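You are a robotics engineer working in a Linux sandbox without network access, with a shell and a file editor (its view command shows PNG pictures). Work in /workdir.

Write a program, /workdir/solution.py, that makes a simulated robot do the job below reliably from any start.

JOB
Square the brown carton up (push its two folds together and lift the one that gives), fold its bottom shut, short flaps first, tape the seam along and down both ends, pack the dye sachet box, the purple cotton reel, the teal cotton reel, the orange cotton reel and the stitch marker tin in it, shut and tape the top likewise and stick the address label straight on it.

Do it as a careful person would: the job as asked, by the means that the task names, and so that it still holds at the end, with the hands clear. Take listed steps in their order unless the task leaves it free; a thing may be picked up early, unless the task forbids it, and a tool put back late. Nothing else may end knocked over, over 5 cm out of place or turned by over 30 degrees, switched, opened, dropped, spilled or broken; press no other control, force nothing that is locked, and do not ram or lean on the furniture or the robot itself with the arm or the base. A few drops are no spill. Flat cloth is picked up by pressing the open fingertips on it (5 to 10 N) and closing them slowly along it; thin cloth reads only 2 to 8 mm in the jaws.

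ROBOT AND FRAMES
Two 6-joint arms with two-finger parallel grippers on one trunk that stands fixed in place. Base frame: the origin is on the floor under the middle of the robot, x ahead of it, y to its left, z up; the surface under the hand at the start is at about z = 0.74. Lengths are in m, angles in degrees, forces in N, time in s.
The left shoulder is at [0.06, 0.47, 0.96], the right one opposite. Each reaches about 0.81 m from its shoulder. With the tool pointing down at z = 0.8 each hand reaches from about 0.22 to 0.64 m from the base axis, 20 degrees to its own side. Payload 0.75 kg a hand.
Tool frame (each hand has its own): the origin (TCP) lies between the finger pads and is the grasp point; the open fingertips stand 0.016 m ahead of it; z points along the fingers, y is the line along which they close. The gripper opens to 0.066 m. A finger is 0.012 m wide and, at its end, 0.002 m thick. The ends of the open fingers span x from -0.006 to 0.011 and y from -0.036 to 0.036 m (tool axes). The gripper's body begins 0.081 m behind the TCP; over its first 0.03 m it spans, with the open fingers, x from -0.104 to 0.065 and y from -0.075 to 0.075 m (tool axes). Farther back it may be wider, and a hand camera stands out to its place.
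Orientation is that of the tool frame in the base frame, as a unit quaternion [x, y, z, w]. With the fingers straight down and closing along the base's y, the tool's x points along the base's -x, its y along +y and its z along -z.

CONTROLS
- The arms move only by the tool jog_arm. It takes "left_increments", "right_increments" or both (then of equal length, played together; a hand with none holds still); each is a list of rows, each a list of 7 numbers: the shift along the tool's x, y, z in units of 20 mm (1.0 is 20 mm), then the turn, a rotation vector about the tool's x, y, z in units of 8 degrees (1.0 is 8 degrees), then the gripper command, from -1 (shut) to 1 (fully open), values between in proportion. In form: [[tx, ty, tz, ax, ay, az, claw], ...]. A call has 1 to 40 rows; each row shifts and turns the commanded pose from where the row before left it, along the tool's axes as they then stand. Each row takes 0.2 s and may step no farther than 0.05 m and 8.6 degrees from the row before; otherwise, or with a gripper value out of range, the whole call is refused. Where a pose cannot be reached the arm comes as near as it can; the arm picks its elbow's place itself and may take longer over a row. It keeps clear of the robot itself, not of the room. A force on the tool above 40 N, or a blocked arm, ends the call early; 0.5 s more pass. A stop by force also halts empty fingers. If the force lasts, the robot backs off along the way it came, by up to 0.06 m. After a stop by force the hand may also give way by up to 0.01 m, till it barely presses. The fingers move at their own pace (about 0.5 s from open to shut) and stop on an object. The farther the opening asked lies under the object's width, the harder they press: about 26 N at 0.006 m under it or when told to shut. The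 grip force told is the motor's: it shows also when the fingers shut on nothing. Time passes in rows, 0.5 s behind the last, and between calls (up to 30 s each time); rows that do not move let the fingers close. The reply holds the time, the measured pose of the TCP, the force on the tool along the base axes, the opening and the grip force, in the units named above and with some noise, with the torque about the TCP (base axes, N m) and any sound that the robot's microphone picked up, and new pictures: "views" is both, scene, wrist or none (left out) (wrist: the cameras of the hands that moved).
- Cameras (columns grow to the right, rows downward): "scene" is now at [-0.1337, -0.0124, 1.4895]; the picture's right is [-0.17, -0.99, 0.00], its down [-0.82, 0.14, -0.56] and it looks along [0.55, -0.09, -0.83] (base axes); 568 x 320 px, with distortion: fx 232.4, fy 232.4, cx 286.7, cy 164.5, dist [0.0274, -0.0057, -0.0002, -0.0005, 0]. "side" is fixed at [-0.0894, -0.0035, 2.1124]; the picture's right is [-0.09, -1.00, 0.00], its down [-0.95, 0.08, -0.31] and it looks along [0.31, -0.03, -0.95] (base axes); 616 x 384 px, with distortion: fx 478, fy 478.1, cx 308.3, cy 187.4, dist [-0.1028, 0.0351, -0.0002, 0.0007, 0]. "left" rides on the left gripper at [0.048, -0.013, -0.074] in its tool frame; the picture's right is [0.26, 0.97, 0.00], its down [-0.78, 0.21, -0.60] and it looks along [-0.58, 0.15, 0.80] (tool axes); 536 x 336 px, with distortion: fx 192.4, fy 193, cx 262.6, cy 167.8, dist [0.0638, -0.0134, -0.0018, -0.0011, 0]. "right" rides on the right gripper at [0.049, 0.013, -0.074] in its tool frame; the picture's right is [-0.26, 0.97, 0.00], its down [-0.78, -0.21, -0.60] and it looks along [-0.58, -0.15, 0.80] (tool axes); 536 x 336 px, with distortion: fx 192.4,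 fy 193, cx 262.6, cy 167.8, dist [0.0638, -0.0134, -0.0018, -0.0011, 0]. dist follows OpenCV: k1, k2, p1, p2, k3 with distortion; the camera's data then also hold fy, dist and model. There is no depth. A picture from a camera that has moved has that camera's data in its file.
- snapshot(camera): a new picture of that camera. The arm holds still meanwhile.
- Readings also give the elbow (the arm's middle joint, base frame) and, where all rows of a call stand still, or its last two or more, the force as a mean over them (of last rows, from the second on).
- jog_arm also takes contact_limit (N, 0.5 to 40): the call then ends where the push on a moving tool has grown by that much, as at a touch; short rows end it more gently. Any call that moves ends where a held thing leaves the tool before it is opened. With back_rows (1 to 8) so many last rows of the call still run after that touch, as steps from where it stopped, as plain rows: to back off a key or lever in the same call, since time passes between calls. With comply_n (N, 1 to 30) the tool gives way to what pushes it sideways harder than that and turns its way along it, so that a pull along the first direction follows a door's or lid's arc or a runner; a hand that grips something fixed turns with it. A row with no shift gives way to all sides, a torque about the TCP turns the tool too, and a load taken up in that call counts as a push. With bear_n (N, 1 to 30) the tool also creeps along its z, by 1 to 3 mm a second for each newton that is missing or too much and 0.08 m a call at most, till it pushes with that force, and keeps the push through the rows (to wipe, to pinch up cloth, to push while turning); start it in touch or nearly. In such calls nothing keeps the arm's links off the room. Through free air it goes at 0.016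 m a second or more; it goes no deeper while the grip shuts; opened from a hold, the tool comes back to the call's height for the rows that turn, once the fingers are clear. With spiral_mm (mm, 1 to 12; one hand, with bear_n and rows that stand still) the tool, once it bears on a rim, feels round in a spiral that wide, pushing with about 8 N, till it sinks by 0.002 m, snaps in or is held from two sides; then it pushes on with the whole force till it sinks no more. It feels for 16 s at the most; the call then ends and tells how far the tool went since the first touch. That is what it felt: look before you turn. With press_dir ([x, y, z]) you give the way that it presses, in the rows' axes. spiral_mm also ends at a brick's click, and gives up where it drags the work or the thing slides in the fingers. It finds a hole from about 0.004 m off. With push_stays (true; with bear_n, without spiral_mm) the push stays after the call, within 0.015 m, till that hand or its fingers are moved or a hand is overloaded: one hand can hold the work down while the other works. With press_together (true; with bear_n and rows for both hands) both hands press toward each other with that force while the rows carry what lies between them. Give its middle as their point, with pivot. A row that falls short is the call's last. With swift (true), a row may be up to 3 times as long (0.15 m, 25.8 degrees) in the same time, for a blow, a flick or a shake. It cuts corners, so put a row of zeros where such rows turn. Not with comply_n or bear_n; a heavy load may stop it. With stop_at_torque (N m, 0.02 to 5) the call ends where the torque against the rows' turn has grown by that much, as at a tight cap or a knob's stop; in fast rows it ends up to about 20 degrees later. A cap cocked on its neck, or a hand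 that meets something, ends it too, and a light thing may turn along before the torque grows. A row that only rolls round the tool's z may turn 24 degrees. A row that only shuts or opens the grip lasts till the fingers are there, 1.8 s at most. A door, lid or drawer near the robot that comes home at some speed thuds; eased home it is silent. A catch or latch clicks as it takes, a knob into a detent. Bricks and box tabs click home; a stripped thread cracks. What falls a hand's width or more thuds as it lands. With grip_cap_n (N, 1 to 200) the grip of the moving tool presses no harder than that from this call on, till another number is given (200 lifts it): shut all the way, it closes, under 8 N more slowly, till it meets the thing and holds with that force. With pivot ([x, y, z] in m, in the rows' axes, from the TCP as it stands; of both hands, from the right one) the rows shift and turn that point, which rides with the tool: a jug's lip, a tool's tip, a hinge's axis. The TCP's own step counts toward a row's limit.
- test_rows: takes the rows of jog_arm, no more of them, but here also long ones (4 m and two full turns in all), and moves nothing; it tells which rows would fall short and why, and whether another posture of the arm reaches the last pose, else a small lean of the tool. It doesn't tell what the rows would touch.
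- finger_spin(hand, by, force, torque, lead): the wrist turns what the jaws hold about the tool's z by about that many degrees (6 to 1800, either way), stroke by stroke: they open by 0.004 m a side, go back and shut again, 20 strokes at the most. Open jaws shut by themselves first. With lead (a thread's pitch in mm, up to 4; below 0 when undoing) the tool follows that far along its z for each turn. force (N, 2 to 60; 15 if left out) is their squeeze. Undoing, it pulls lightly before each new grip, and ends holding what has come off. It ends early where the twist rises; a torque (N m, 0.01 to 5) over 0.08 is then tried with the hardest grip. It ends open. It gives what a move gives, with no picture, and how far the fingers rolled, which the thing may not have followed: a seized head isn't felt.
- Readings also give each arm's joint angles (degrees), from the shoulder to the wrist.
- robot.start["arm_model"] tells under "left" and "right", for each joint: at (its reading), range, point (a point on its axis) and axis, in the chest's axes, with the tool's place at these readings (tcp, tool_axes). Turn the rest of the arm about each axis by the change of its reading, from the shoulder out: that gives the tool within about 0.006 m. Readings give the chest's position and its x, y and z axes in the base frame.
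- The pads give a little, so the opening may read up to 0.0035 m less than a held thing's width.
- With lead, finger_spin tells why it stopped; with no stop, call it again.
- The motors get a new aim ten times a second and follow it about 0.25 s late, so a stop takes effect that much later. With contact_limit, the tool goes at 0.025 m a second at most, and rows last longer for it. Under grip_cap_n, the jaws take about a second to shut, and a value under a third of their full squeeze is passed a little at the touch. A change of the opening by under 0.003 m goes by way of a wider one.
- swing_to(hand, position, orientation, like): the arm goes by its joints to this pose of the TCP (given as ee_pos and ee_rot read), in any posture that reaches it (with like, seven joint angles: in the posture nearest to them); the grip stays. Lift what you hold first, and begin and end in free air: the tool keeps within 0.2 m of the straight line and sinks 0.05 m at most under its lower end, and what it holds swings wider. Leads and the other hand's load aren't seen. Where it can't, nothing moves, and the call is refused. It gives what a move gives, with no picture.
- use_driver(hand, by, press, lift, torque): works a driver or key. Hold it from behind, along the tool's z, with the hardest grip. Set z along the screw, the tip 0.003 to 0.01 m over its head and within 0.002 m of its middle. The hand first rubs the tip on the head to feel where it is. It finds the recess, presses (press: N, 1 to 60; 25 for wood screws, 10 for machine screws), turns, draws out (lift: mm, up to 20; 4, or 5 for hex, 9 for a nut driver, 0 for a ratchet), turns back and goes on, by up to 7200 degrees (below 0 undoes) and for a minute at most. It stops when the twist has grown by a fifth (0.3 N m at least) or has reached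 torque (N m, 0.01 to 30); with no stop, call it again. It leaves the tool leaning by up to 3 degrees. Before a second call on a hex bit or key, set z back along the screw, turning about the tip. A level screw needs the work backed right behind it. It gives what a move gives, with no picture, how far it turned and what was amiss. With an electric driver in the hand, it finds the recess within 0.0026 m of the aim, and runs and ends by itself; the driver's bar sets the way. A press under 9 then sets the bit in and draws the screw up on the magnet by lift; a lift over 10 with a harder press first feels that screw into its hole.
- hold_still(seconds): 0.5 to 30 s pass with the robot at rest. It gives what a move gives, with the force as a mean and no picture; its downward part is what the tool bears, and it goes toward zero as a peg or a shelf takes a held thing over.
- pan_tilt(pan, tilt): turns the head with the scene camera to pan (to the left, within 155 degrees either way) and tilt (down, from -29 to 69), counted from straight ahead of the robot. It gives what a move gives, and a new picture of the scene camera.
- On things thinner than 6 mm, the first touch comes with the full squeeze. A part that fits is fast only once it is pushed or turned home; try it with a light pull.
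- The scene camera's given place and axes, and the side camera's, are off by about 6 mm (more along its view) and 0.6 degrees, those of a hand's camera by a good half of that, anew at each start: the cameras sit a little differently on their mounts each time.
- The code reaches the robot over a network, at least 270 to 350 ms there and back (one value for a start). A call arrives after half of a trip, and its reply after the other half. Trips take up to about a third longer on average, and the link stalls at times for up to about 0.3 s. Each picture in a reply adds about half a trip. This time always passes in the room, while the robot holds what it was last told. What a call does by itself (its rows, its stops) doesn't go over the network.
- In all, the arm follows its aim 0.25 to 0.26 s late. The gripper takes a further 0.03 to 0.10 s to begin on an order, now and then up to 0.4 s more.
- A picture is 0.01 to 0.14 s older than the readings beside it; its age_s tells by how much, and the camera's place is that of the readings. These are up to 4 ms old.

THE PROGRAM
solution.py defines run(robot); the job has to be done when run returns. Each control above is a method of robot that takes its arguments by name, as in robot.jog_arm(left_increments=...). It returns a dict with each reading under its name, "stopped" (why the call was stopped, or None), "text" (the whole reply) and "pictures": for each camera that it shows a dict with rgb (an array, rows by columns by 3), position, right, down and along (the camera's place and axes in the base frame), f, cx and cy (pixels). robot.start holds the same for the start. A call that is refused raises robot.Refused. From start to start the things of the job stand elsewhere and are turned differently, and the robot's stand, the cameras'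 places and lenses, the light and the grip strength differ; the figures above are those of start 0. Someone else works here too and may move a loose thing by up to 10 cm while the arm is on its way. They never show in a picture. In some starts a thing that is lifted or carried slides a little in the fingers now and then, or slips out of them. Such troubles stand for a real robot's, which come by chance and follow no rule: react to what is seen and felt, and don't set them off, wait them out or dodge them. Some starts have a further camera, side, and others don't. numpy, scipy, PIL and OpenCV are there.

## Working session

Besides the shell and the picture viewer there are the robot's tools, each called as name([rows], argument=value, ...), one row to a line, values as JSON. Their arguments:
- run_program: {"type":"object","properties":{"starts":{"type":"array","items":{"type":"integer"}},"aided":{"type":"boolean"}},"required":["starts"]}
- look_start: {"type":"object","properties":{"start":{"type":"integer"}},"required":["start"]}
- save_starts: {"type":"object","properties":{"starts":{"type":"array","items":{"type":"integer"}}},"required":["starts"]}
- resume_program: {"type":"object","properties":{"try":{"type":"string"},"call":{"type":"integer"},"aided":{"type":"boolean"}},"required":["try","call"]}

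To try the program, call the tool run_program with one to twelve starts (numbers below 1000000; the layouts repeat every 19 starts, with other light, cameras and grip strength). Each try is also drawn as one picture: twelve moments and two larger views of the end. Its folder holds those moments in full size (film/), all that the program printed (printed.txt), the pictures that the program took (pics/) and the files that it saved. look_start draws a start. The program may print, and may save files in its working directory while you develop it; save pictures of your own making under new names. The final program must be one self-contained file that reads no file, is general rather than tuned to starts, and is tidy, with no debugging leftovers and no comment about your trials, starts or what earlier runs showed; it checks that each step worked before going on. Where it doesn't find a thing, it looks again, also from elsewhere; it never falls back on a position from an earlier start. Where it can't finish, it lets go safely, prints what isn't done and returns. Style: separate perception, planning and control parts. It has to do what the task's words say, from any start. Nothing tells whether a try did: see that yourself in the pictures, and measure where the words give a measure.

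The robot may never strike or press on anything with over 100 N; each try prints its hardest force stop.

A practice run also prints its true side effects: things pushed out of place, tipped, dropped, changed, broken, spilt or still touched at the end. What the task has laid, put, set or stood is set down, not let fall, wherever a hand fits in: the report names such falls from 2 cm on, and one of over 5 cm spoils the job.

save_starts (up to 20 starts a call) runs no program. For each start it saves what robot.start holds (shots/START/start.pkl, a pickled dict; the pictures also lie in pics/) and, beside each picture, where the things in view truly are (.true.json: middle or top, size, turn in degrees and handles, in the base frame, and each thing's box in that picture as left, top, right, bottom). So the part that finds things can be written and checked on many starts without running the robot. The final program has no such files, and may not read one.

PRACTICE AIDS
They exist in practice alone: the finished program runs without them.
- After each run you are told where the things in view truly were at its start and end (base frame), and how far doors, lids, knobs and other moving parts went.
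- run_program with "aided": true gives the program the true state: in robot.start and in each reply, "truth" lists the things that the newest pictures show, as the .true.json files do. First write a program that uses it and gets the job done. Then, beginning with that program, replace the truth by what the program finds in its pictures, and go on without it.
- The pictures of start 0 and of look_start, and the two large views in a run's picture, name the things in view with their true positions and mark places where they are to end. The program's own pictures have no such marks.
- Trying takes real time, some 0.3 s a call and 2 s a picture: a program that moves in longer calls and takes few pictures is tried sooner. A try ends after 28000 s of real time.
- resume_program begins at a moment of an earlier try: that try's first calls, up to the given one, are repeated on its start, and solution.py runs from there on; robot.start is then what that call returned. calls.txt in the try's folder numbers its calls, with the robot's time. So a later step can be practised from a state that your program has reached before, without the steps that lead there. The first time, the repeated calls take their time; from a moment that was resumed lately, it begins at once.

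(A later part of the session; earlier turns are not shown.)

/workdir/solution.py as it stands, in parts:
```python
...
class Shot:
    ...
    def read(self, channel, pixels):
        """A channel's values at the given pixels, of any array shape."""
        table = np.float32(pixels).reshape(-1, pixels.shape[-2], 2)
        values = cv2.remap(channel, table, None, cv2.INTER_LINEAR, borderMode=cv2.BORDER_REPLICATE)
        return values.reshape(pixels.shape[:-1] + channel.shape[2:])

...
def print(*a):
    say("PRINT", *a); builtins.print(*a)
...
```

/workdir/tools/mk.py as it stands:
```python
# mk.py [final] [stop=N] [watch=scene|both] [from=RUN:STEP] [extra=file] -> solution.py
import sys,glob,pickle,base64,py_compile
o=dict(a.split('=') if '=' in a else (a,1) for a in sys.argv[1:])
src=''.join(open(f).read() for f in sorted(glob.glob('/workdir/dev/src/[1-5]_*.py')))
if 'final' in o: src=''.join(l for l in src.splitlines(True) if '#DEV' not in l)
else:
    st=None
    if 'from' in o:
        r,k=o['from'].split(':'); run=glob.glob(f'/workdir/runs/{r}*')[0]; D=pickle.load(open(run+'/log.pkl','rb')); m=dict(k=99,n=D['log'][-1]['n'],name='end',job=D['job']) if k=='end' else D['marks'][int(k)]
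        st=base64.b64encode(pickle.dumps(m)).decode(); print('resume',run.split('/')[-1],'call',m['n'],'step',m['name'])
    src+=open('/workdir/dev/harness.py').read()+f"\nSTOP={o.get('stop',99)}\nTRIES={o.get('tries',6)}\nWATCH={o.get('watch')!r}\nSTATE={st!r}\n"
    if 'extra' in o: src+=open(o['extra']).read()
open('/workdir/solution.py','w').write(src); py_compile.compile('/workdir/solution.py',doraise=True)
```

```bash
cd /workdir && sed -n 471,976p dev/src/3_planning.py
```

```text
def taking_out(name, place, lying, inside, spot, outside):
    """The ways down to a thing in the carton and to a spot for it on the table; None if there is no room.

    For a reel on its side, lying is its place. The hand may lean sideways to keep off the flaps.
    """
    best, least = None, -0.003
    hand = hand_points(ITEMS[name][1] + 0.012)
    for tilt in TILTS:
        pose, ease = item_grasp("left", name, spot, tilt, outside)
        for yaw, lean in grid(grasp_turns(name, lying is not None) if ease > 0.5 else (), (0, -7, 7, -14, 14)):
            grasp = (place if lying is None else lying) @ turn(Z, yaw) @ item_grip(name, tilt, lean)
            down = [grasp @ shift(z=-back) for back in (0.18, 0.1, 0.06, 0.03, 0)]
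            room = min(clearance(np.vstack([apply(step, hand) for step in down]), inside), 0.008) - abs(lean) / 5000
            if room > least and path_margin("left", down) > 0:
                best, least = (down, [shift(z=0.06) @ pose, pose]), room
    say("      take out room", round(least, 4))  #DEV
    return best


# ---- Taping --------------------------------------------------------------------------
# The right hand draws the gun from the carton's +x end to its -x end.

GUN_WEIGHT, GUN_CENTRE = 4.5, np.array([0.03, 0.0, 0.0])


def handle_grip(slant):
    """The TCP's pose in the gun's frame, the fingers slanted towards the roller."""
    return aimed((-0.055, GUN_HANDLE[1], -0.008), sin(slant) * X - cos(slant) * Z, X)


# Lifted, the gun sinks in the fingers until its handle lies against the hand.
HANGING_GRIP = handle_grip(49)


def gun_ease(poses, obstacles):
    """1 or more where the right arm has room enough on a way, and does not fold up against itself; negative where it cannot go."""
    joints = np.array([joints_for("right", pose) for pose in poses])
    room = clearance(np.vstack([arm_points("right", row, hand_points()) for row in joints]), obstacles)
    return min(path_margin("right", poses) / 3, (169 - joints[:, 2].max()) / 3, room / 0.012)


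def gun_lift(place, obstacles, ease=1.0):
    """The way up from a grasp of the lying gun, with the fingers as near to the hanging grip as room allows; None if there is none."""
    for slant, askew in sorted(grid((44, 35, 25, 15, 5), (0, -5, 5, -10, 10, -14, 14)), key=lambda pair: 2 * abs(pair[1]) - pair[0]):
        grip = handle_grip(slant)
        grasp = place @ shift(z=GUN_SIZE[2] / 2) @ placed(*origin(grip), askew) @ shift(*-origin(grip)) @ grip
        upright = [shift(z=height) @ grasp for height in (0.0, 0.04, 0.08, 0.12, 0.17)]
        if gun_ease(upright, obstacles) >= ease:
            way = [grasp]
            for pose in upright[1:]:
                slanted = (pose @ turn(Y, more) for more in np.linspace(44 - slant, 0, 8))
                way.append(next((step for step in slanted if gun_ease(between(way[-1], step, 3), obstacles) >= 1), pose))
            return way
    return None


def gun_swing(place, held, hand, slant, share=1.0):
    """The poses that hold the gun's handle at held along it while the gun rises about its roller, till it hangs.

    The fingers keep their slant; hand is their turn about the upright. With a share under 1 the roller is dragged.
    """
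    level = placed(*origin(place)[:2], TABLE, heading(place))
    fingers = turn(Y, -slant) @ turn(Z, hand) @ DOWN
    reach, height = GUN_SIZE[0] / 2 - held, 0.03 + 0.011 * place[2, 2]
    ends = [apply(turn(Y, angle), (-reach, 0, height)) for angle in range(0, 61, 10)] + [(-0.01, 0, reach + up) for up in (-0.004, 0.035)]
    return [level @ shift(held + share * (x + reach), GUN_HANDLE[1] * place[2, 2], z) @ fingers for x, _, z in ends]


def gun_places(home, table, obstacles):
    """Places with room to lay the hanging gun down and to take it again, those nearest to its home first."""
    places = [home] + places_on(np.arange(0.38, 0.51, 0.03), np.arange(-0.74, -0.39, 0.04), (heading(home), -25, -50))
    room = grid(np.linspace(-0.15, 0.21, 10), (-0.07, 0, 0.07), (0.01, 0.06))
    for place in sorted(places, key=lambda place: np.dot(apart(place, home), (1, 0.001))):
        points = apply(place, room)
        if clearance(points, obstacles) > 0 and points[:, 1].min() > table.corners()[:, 1].min() and gun_lift(place, obstacles):
            yield place


def laying_anew(fallen, home, table, obstacles):
    """The way that raises a fallen gun by its handle, a better place for it, and the way that lays it there.

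    Before it goes down, the fingers swing the roller forward; else it would jam on the table.
    """
    options = [(held, hand, slant, share) for held in (-0.132, -0.105) for share in (0.5, 0.0, 1.0)
               for slant in (0, 15, -15, 30, -30) for hand in (0, 180)]
    eases = [min(gun_ease(gun_swing(fallen, *option), obstacles), 1.5) for option in options]
    held, hand, *_ = option = options[np.argmax(eases)]
    say("      rise", option, round(max(eases), 2))  #DEV
    for place in gun_places(home, table, obstacles) if max(eases) > 0 else ():
        for slant in (15, 0, 30, -15):
            hands = (held, hand + 180 * (fallen[2, 2] < 0))
            fall = gun_swing(place, *hands, slant) + gun_swing(place, *hands, slant - 30)[-1:]
            if gun_ease(fall, obstacles) >= 1:
                say("      fall", origin(place)[:2].round(2), round(heading(place)), slant)  #DEV
                return gun_swing(fallen, *option), place, fall[::-1]
    raise Unreachable("the right hand cannot lay the tape gun down anew")


def tipping_over(standing, obstacles):
    """The goals that tip over a gun which stands on its edge, to a side where it has room to lie."""
    level = standing @ inverse(ON_EDGE)

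    def way(side, hand, tilt):
        fingers = turn(X, side * tilt) @ turn(Z, hand) @ DOWN @ shift(z=-FINGERTIP)
        return [level @ shift(0.03, side * across, up) @ fingers
                for across, up in ((-0.065, 0.19), (-0.065, 0.085), (-0.03, 0.085), (0.04, 0.1), (0.02, 0.19))]

    def merit(option):
        lying = apply(level, grid(np.linspace(-0.15, 0.13, 8), option[0] * np.linspace(0.03, 0.18, 4), (0.03,)))
        return min(gun_ease(way(*option), obstacles), 1) + min(clearance(lying, obstacles) / 0.02, 0.5) - 0.1 * option[0]

    *push, away = way(*max(grid((-1, 1), (90, -90), (20, 0, 35)), key=merit))
    return [Goal(pose, opening=0.04) for pose in push + [away]] + [Goal(away, opening=FULL_OPENING)]


def hanging_load(pose):
    """The gun, hanging by the end of its handle from a hand at a pose."""
    outline = origin(pose) + grid((-0.06, 0.06), (-0.06, 0.06), (-0.29, -0.2, -0.1))
    return Load(GUN_WEIGHT, np.zeros(3), apply(inverse(pose), outline))


def on_fingertips(pose):
    """The pose raised or lowered till the open fingertips touch the table."""
    return shift(z=TABLE - apply(pose, hand_points())[:, 2].min()) @ pose


def gun_view(place, grasp):
    """Where the hand's camera has the gun in view before it is taken."""
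    views = [shift(*ahead * place[:3, 0] + up * Z) @ grasp for ahead, up in ((0.04, 0.15), (0.02, 0.15), (0.04, 0.12), (0, 0.17))]
    return max(views, key=lambda view: min(path_margin("right", between(shift(z=0.07) @ grasp, view, 6)), 2))


def way_off(name, place, grasp):
    """The poses that take the open hand from a thing to where its camera has it in view."""
    if name == "tape gun":
        return [shift(z=0.07) @ grasp, gun_view(place, grasp)]
    return [grasp @ shift(z=-0.04), hover(grasp)]


def gun_load(grip):
    def drum(centre, radius, half, count):
        return np.array([centre + (radius * cos(angle), radius * sin(angle), side)
                         for angle in np.arange(count) * 360 / count for side in (-half, half)])

    outline = np.vstack([grid((-0.15, -0.1), (-0.028, -0.006), (-0.016, 0.016)), drum(GUN_HUB, ROLL_RADIUS, 0.025, 12),
                         drum(GUN_ROLLER, ROLLER_RADIUS, 0.028, 6), [(0.09, -0.052, -0.029)]])
    return Load(GUN_WEIGHT, apply(inverse(grip), GUN_CENTRE), apply(inverse(grip), outline))


def roller_goal(rim, grip, along, height, lean, push=(0.0, 0.0), aside=0.0, slew=0.0):
    """The roller's axle across the seam; the handle leans forward from upright; push is along and up.

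    Slewed, the gun is pushed against the hand's body and cannot swing aside between the fingers.
    """
    gun = shift(along, aside, height) @ turn(Z, slew) @ aimed((0, 0, 0), -Y, sin(lean) * X - cos(lean) * Z) @ shift(*-GUN_ROLLER)
    return Goal(gun @ grip, np.array([push[0], 0, push[1]]), apply(inverse(grip), GUN_ROLLER)).within(rim)


def roller_goals(rim, grip, stages):
    return [roller_goal(rim, grip, *stage) for stage in stages]


TAPE_BESIDE = (0.12, 0.03, 0, (0, 0), -0.16)
TAPE_READY = [(0.145, -0.01, 0, (0, 0), -0.11), (0.145, -0.035, -2)]
TAPE_FAR_PRESS = [(0.135, -0.045, -4), (0.128, -0.045, -4, (-9, 0))]
TAPE_FAR_WALL = [(0.128, 0.0, -4, (-9, 0))]
TAPE_FAR_HALF = [(0.127, 0.012, -2, (-5, 0)), (0.122, 0.027, 0, (-1, 0)), (0.086, 0.027, 4), (0.084, 0.015, 6, (-1, -10)),
                 (0.05, 0.015, 12, (-1, -10)), (0.0, 0.015, 15, (-1, -10))]
TAPE_NEAR_HALF = [(-0.115, 0.015, 20, (-1, -10)), (-0.14, 0.012, 26, (0, -3))]
TAPE_NEAR_WALL = [(-0.145, 0.003, 47), (-0.142, -0.005, 56, (0, 0), 0.003, 8), (-0.128, -0.005, 58, (9, -1), 0.003, 8),
                  (-0.128, -0.04, 58, (9, 0), 0.003, 8)]
TAPE_CUT = [(-0.126, -0.048, 38, (12, 0), 0.003, 4)]
TAPE_LEAVE = [(-0.135, -0.05, 40), (-0.15, -0.04, 40), (-0.15, 0.05, 35)]


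def near_wall_rim(rim, roller):
    """The rim's frame for the way down the near wall, corrected by the height at which the roller was felt to bear on the top.

    From too high the roller climbs back onto the top; from too low it leaves the wall's upper edge bare.
    """
    return shift(z=np.clip(1.5 * (roller[2] - ROLLER_RADIUS - 0.003), -0.009, 0.009)) @ rim


def seam_hold(rim, along=-0.075):
    """Holds both long flaps down near the end where the tape finishes."""
    return [press_goal(rim, np.array([along, 0, height]), X, 45, force)
            for height, force in ((0.1, 0), (0.06, 0), (0.0, 20))]


def side_hold(rim):
    """Holds the carton beside the gun's way."""
    return [press_goal(rim, np.array([-0.01, aside, height]), -Y, 50, force)
            for aside, height, force in ((0.09, 0.05, 0), (0.06, 0.015, 0), (0.06, 0.0, 20))]


# ---- The label -----------------------------------------------------------------------
# Its frame has x from the end that stands out of the feeder to the other end.

LABEL_ON_RIM = shift(y=0.03)
PINCHED = 0.014 - LABEL_LENGTH / 2
LABEL_DROOP = 15


def label_goals(frame, askew, stages):
    """The left hand's fingers above one another; a stage gives their tips' place along and above the label, their pitch and the opening.

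    They pitch about the label's cross axis, so that they do not twist it when they hold it askew.
    """
    grip = turn(Z, askew) @ fingertips((0, 0, 0), X, -Y)
    return [Goal(shift(along, 0, height) @ turn(Y, pitch + (pitch - 15) * abs(askew) / 90) @ grip, opening=opening).within(frame)
            for along, height, pitch, opening in stages]


LABEL_APPROACH = [(PINCHED - 0.04, 0.06, 19, 0.02), (PINCHED - 0.03, 0, 19, 0.02)]
LABEL_PINCH = [(PINCHED, 0, 19, 0.02)] + [(PINCHED, 0, 19, 0.0)] * 4
LABEL_PEEL = [(PINCHED - 0.005, 0.02, 19, 0.0), (PINCHED - 0.01, 0.05, 19, 0.0), (PINCHED - 0.03, 0.11, 15, 0.0)]
LABEL_ARRIVE = [(-0.034, 0.1, 15, 0.0), (-0.034, 0.06, 15, 0.0)]
LABEL_LAY = [(-0.034, 0.044, 15, 0.0), (-0.039, 0.03, 17, 0.0), (-0.0425, 0.016, 21, 0.0), (PINCHED, 0.007, 26, 0.0)]
LABEL_LEAVE = [(PINCHED, 0.01, 26, 0.008)] * 3 + [(-0.072, 0.012, 31, 0.008), (-0.085, 0.03, 34, 0.008), (-0.09, 0.07, 30, 0.008)]
LABEL_LOAD = Load(0.0, np.zeros(3), grid((-0.038, 0.038), (0, 0.03), (0.06, 0.11)))


def held_label(frame, stage):
    """Where the label hangs while the hand is at a stage."""
    along, height, pitch, _ = stage
    return frame @ shift(along, 0, height) @ turn(Y, pitch + LABEL_DROOP) @ shift(-PINCHED)


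def smoothing_goals(side, frame, stages):
    """A hand's fingertips side by side on the label; a stage gives their place towards the hand's end, their height and their force."""
    end, lean = -OUTWARD[side], {"left": 45, "right": 36}[side]
    return [replace(press_goal(frame, np.array([end * along, 0, height]), -end * X, lean, force), opening=0.045)
            for along, height, force in stages]


SMOOTH_READY = [(0.11, 0.07, 0)]
SMOOTH_DOWN = [(0.018, 0.06, 0), (0.018, 0.012, 0)]
SMOOTH_TOUCH, SMOOTH_HOLD = [(0.018, 0, 0)], [(0.018, 0, 18)]
SMOOTH_RUB = [(0.018, 0, 6), (0.059, 0, 6), (0.059, 0.012, 0), (0.018, 0.012, 0)]


# ---- Choosing the places of the work -------------------------------------------------

@dataclass(frozen=True)
class Sweep:
    """What some work needs round its place: the hands' poses, and points that hands, gun and carton pass through."""
    paths: list
    points: np.ndarray

    @classmethod
    def of(cls, cartons, *works, held=()):
        """Each work is a path of goals for one hand or both; held lists the points of what the right one holds in the last."""
        paths, points = [], [place_points(carton.panels(), *edge_points(carton.panels(), 0.02)[:2]) for carton in cartons]
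        for work in works:
            for side, goals in work.items():
                paths.append((side, [goal.pose for goal in goals]))
                for row in straight_rows({side: goals[0]}, {side: goals}, (0.03, 12))[side]:
                    points.append(apply(row.pose, hand_points(row.opening or 0.0)))
                    if work is works[-1] and len(held):
                        points.append(apply(row.pose, held))
        points = np.vstack(points)
        return cls(paths, points[np.unique(np.round(points / 0.012), axis=0, return_index=True)[1]])

    def margin(self, place):
        return min(path_margin(side, [place @ pose for pose in poses]) for side, poses in self.paths)

    def room(self, place, obstacles):
        return clearance(apply(place, self.points), obstacles)


@cache
def squaring_sweep():
    bed = np.eye(4)
    tube = lying_carton(bed, 87)
    return Sweep.of([lying_carton(bed, skew) for skew in (FLAT_SKEW, 45, 87)],
                    fold_goals(bed, sum(unfolding(FLAT_SKEW), []) + FOLD_LEAVE),
                    wall_goals(standing_up(tube, tube)[0]))


def on_table(upper, lower):
    """The standing carton, in the frame of its place."""
    carton = replace(standing_carton(np.eye(4), lower), upper=upper)
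    return replace(carton, pose=shift(z=-TABLE) @ carton.pose)


@cache
def packing_sweep():
    tube, upright, spread = on_table((0,) * 4, (0,) * 4), on_table((0,) * 4, SHUT), on_table((-80, 0, -80, 0), SHUT)
    slots = [{"left": [Goal(pose) for pose in packing_way(upright, name)]} for name in ITEMS]
    return Sweep.of([tube, upright, spread], wall_goals(standing_up(tube, tube)[-1]), wall_goals(turning_upright(upright, upright)[-1]),
                    spreading_goals(upright.rim, sum(long_flap_spread(), [])), *slots,
                    *(short_flap_goals(sum(short_flap_fold(carton.rim), [])) for carton in (tube, upright)))


@cache
def taping_sweep(bottom_up):
    carton = on_table(SHUT, (0,) * 4 if bottom_up else SHUT)
    rim = carton.rim
    works = [short_flap_goals(short_flap_carry(rim, rim)[1]), long_flap_goals(rim, sum(long_flap_fold(0 if bottom_up else SPREAD), [])),
             {"left": seam_hold(rim)}, {"left": side_hold(rim)}]
    if bottom_up:
        works.append(wall_goals(turning_upright(carton, carton)[0]))
    stages = [TAPE_BESIDE, *TAPE_READY, *TAPE_FAR_PRESS, *TAPE_FAR_WALL, *TAPE_FAR_HALF, *TAPE_NEAR_HALF, *TAPE_NEAR_WALL,
              *TAPE_CUT, *TAPE_LEAVE]
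    return Sweep.of([carton], *works, {"right": roller_goals(rim, HANGING_GRIP, stages)}, held=gun_load(HANGING_GRIP).points)


@cache
def peeling_sweep(askew):
    return Sweep.of([], {"left": label_goals(shift(z=LABEL_HEIGHT - TABLE), askew, LABEL_APPROACH + LABEL_PINCH + LABEL_PEEL)})


@cache
def labelling_sweep(askew):
    carton = on_table(SHUT, SHUT)
    label = carton.rim @ LABEL_ON_RIM
    return Sweep.of([carton], {"left": label_goals(label, askew, LABEL_ARRIVE + LABEL_LAY + LABEL_LEAVE)},
                    {"left": smoothing_goals("left", label, SMOOTH_DOWN + SMOOTH_RUB)},
                    {"right": smoothing_goals("right", label, SMOOTH_READY + SMOOTH_DOWN + SMOOTH_RUB)})


def flat_outline(bed):
    return apply(bed, grid(np.linspace(0.001 - HALF_LENGTH, 2 * HALF_WIDTH + HALF_LENGTH, 20), np.linspace(-1, 1, 14) * (WALL / 2 + FLAP), (CARD,)))


def footprint(place):
    return apply(place, grid(np.linspace(-1, 1, 12) * HALF_LENGTH, np.linspace(-1, 1, 9) * HALF_WIDTH, (0.02,)))


def overhang(place, table):
    return max(0.0, table.corners()[:, 0].min() - footprint(place)[:, 0].min())


def best_place(sweep, candidates, fixed, cost):
    """The place at the least cost among those that leave the joints and the sweep the most room."""
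    def merit(place):
        ease = min(sweep.margin(place) / 6, 1)
        return -np.inf if ease < 0 else min(ease, sweep.room(place, fixed) / 0.018) - cost(place)
    best = max(candidates, key=merit)
    if sweep.margin(best) < 0:
        raise Unreachable("there is no place on the table where both arms can work")
    return best


def places_on(xs, ys, yaws):
    return [placed(x, y, TABLE, yaw) for x, y, yaw in grid(xs, ys, yaws)]


@dataclass(frozen=True)
class Stations:
    """Where the carton is squared, where it is stood and packed, and where its bottom and its top are taped."""
    bed: np.ndarray
    pack: np.ndarray
    bottom: np.ndarray
    top: np.ndarray

    def busy(self, bed=None):
        """The points near the table that the work passes through; bed is where the carton lies, if it still does."""
        points = [apply(self.pack, packing_sweep().points), apply(self.bottom, taping_sweep(True).points)]
        points += [footprint(place) for place in between(self.pack, self.bottom, 6)]
        if bed is not None:
            points += [apply(self.bed, squaring_sweep().points), flat_outline(blend(bed, self.bed, 0.5)), flat_outline(self.bed)]
        points = np.vstack(points)
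        return points[points[:, 2] < TABLE + REEL[2] + 0.015]


def choose_bed(bed, places):
    """Where the flat carton is best squared: where it lies, if that will do."""
    fixed = bulks(places, *ITEMS) + [BASE_PLATE]
    beds = [bed] + places_on(np.arange(0.325, 0.45, 0.01), np.arange(-0.21, 0.06, 0.01), (-90,))
    return best_place(squaring_sweep(), beds, fixed, lambda place: 0.45 * (place is not bed) + 0.5 * apart(place, bed)[0])


def choose_stations(bed, places, table):
    fixed = bulks(places, *ITEMS) + [BASE_PLATE]
    pack = best_place(packing_sweep(), places_on(np.arange(0.28, 0.345, 0.01), np.arange(-0.03, 0.025, 0.01), (-97, -90, -84)), fixed,
                      lambda place: 4 * overhang(place, table) + 2 * origin(place)[1])
    candidates = places_on(np.arange(0.31, 0.365, 0.005), np.arange(-0.115, -0.05, 0.01), (-42, -39, -36, -33))
    bottom, top = (best_place(taping_sweep(bottom_up), candidates, fixed, lambda place: overhang(place, table) + origin(place)[1])
                   for bottom_up in (True, False))
    return Stations(choose_bed(bed, places), pack, bottom, top)


def choose_labelling(place, places, table):
    """How far askew the fingers take the label, and where the carton stands meanwhile: at its present place, if that will do."""
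    fixed, feeder = bulks(places) + [BASE_PLATE], places["address label"]

    def merit(option):
        askew, spot = option
        peeling, labelling = peeling_sweep(askew), labelling_sweep(askew)
        ease = min(peeling.margin(feeder) / 6, peeling.room(feeder, [block(spot, (2 * HALF_LENGTH, 2 * HALF_WIDTH, WALL + 2 * CARD))]) / 0.02, 1)
        if ease > 0:
            ease = min(ease, labelling.margin(spot) / 6, labelling.room(spot, fixed) / 0.012)
        return ease - abs(askew) / 80 - 0.3 * (spot is not place) - 0.5 * apart(spot, place)[0] - 4 * overhang(spot, table)

    spots = [place] + places_on(np.arange(0.3, 0.39, 0.02), np.arange(-0.27, -0.06, 0.02), (heading(place),))
    return max(itertools.product(range(10, -41, -10), spots), key=merit)


# ---- Moving things out of the way ----------------------------------------------------

TILTS = (0, -12, 12, -24, 24, -35, 35, -45, -6, 6, -18, 18, -30, 30, -40, 21, -21)
AMPLE = 2


@dataclass(frozen=True)
class Transfer:
    """A thing to be moved to a spot, by which hand at what tilt and sideways lean, and how easily it is taken."""
    name: str
    spot: np.ndarray
    side: str
    tilt: float
    lean: float
    ease: float


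@dataclass(frozen=True)
class Clearing:
    """Plans where the things wait: out of the busy points, and where they can be taken for packing.

    The standard is the share of the usual margins that is asked for.
    """
    busy: np.ndarray
    table: Box
    carton: Box
    open_carton: Box
    standard: float = 1.0

    def gap(self, name, place):
        """How far a thing is from the work."""
        return clearance(self.busy, bulk(name, place))

    def fine(self, name, places, ease=1.3):
        """Whether a thing can stay where it is."""
        packed = list(ITEMS)[:list(ITEMS).index(name) + 1]
        around = bulks(places, *packed) + [BASE_PLATE, self.open_carton]
        return (self.gap(name, places[name]) > 0.008
                and item_grasp("left", name, places[name], SLOTS[name][4], around)[1] >= ease * self.standard)

    def spots(self, name, places, for_good, far):
        """Free places for a thing up to x = far, those with room all round first; for good, they are clear of the work."""
        near, left = self.table.corners()[:, 0].min(), self.table.corners()[:, 1].max()
        others, spots = bulks(places, name) + [self.carton], []
        best, step = np.array([0.35, 0.2 if for_good else 0.0, TABLE]), 0.005 + 0.01 * self.standard
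        for spot in places_on(np.arange(near + step, far, step), np.arange(left - 0.03, best[1] - 0.2, -step),
                              (0, 45, 90, 135) if name in TURNS else (0,)):
            outline = apply(spot, grid((-0.5, 0, 0.5), (-0.5, 0, 0.5), (0.004, 0.02, 0.07)) * (*ITEMS[name][:2], 1))
            gaps = np.array([self.gap(name, spot) - 0.008 - 0.01 * self.standard if for_good else 1,
                             clearance(outline, others) - 0.008, left - outline[:, 1].max(), outline[:, 0].min() - near + 0.015])
            if gaps.min() > 0:
                spots.append((np.minimum(gaps, 0.022).sum() - 0.03 * length(origin(spot) - best), spot))
        return [spot for _, spot in sorted(spots, key=lambda entry: -entry[0])][:int(80 / self.standard**2)]

    def grasps(self, side, name, place, around, count):
        """The easiest ways to take a thing, as tilt, lean and ease; the hand leans only where nothing else will do."""
        found = []
        for leans in ((0,), (13, -13), (22, -22)) if name in TURNS and self.standard < 1 else ((0,),):
            for tilt, lean in itertools.product(TILTS, leans):
                found.append((tilt, lean, min(item_grasp(side, name, place, tilt, around, lean=lean)[1], AMPLE)))
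                if sum(ease == AMPLE for *_, ease in found) == count:
                    break
            if max(ease for *_, ease in found) > 0.5:
                break
        return sorted((grasp for grasp in found if grasp[2] > 0), key=lambda grasp: -grasp[2])[:count]

    def transfer(self, side, name, places, parking=False):
        """The left hand puts a thing where it is fine; the right one puts it where the left one can take it with ease.

        A parked thing is only out of the way, and is moved again when there is more room.
        """
        around = bulks(places, name) + [BASE_PLATE, self.carton]
        grasps = self.grasps(side, name, places[name], around, len(TILTS) if parking else int(3 / self.standard))
        good = [other for other in ITEMS if other in places and other != name and self.fine(other, places)]

        def serves(spot):
            after = {**places, name: spot}
            if side == "right":
                return item_grasp("left", name, spot, 0, around)[1] >= AMPLE * self.standard
            return all(self.fine(other, after) for other in [name] * (not parking) + good
                       if length(origin(after[other]) - origin(spot)) < 0.16)

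        for spot in filter(serves, self.spots(name, places, side == "left", 0.68 if parking else 0.6) if grasps else []):
            for tilt, lean, ease in grasps:
                if item_grasp(side, name, spot, tilt, around + [self.open_carton] * parking)[1] >= 1.2 * self.standard:
                    return Transfer(name, spot, side, tilt, lean, ease)
        return None

    def next_transfer(self, places):
        """The thing to move next, with smaller margins where the table is crowded; None if none need or can be moved."""
        misplaced = [name for name in ITEMS if name in places and not self.fine(name, places, 0.8)]
        options = []
        for name in misplaced:
            options.append(self.transfer("left", name, places))
            if options[-1] and options[-1].ease >= AMPLE:
                return options[-1]
        if max((option.ease for option in options if option), default=0) < 1.3:
            for name in misplaced:
                around = bulks(places, name) + [BASE_PLATE, self.carton]
                if all(item_grasp("left", name, places[name], tilt, around)[1] < 1.3 for tilt in TILTS):
                    options.append(self.transfer("right", name, places))
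        if misplaced and not any(options):
            if self.standard > 0.25:
                return replace(self, standard=self.standard / 2).next_transfer(places)
            options = [replace(self, standard=0.6).transfer("left", name, places, parking=True)
                       for name in misplaced if self.gap(name, places[name]) <= 0.008]
        return max(filter(None, options), key=lambda option: option.ease, default=None)
```

```bash
cd /workdir && python3 tools/mk.py final && cat > tools/lint.py <<'E'
import ast,re,sys,collections
src=open('/workdir/solution.py').read(); tree=ast.parse(src)
words=collections.Counter(re.findall(r'[A-Za-z_]\w*',src))
for n in ast.walk(tree):
    if isinstance(n,(ast.FunctionDef,ast.ClassDef)) and words[n.name]<2: print('unused',n.name,n.lineno)
    if isinstance(n,ast.Name) and isinstance(n.ctx,ast.Store) and words[n.id]<2: print('unused name',n.id,n.lineno)
for f in ast.walk(tree):
    if isinstance(f,ast.FunctionDef):
        loads={x.id for x in ast.walk(f) if isinstance(x,ast.Name) and isinstance(x.ctx,ast.Load)}
        for x in ast.walk(f):
            if isinstance(x,ast.Name) and isinstance(x.ctx,ast.Store) and x.id not in loads and x.id!='_': print('unused local',f.name,x.id,x.lineno)
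        for a in f.args.args:
            if a.arg not in loads and a.arg not in('self','cls'): print('unused arg',f.name,a.arg)
import builtins
defined={n.name for n in ast.walk(tree) if isinstance(n,(ast.FunctionDef,ast.ClassDef))}|{n.id for n in ast.walk(tree) if isinstance(n,ast.Name) and isinstance(n.ctx,ast.Store)}|{a.arg for n in ast.walk(tree) if isinstance(n,ast.arguments) for a in n.args+n.kwonlyargs+[x for x in (n.vararg,n.kwarg) if x]}|{(a.asname or a.name).split('.')[0] for n in ast.walk(tree) if isinstance(n,(ast.Import,ast.ImportFrom)) for a in n.names}|set(dir(builtins))|{n.name for n in ast.walk(tree) if isinstance(n,ast.ExceptHandler)}
for n in ast.walk(tree):
    if isinstance(n,ast.Name) and n.id not in defined: print('UNDEFINED',n.id,n.lineno)
L=src.split('\n'); print(len(L),'lines;',{w:sum(len(l)>w for l in L) for w in (110,120,125,130,140)})
if len(sys.argv)>1:
    for i,l in enumerate(L):
        if len(l)>int(sys.argv[1]): print(i+1,l)
nod=[n.name for n in ast.walk(tree) if isinstance(n,ast.FunctionDef) and not ast.get_docstring(n) and n.end_lineno-n.lineno>7]
print('no docstring:',nod)
E
python3 tools/lint.py; which black autopep8 yapf ruff pyflakes 2>/dev/null
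```

```text
2824 lines; {110: 193, 120: 99, 125: 67, 130: 38, 140: 10}
no docstring: ['taping_sweep', 'run', 'panels', 'goal_at', '__init__', 'pick', 'pack', 'draw_in', 'square', 'turn_over', 'take_gun', 'lay_tape', 'take_label']
```

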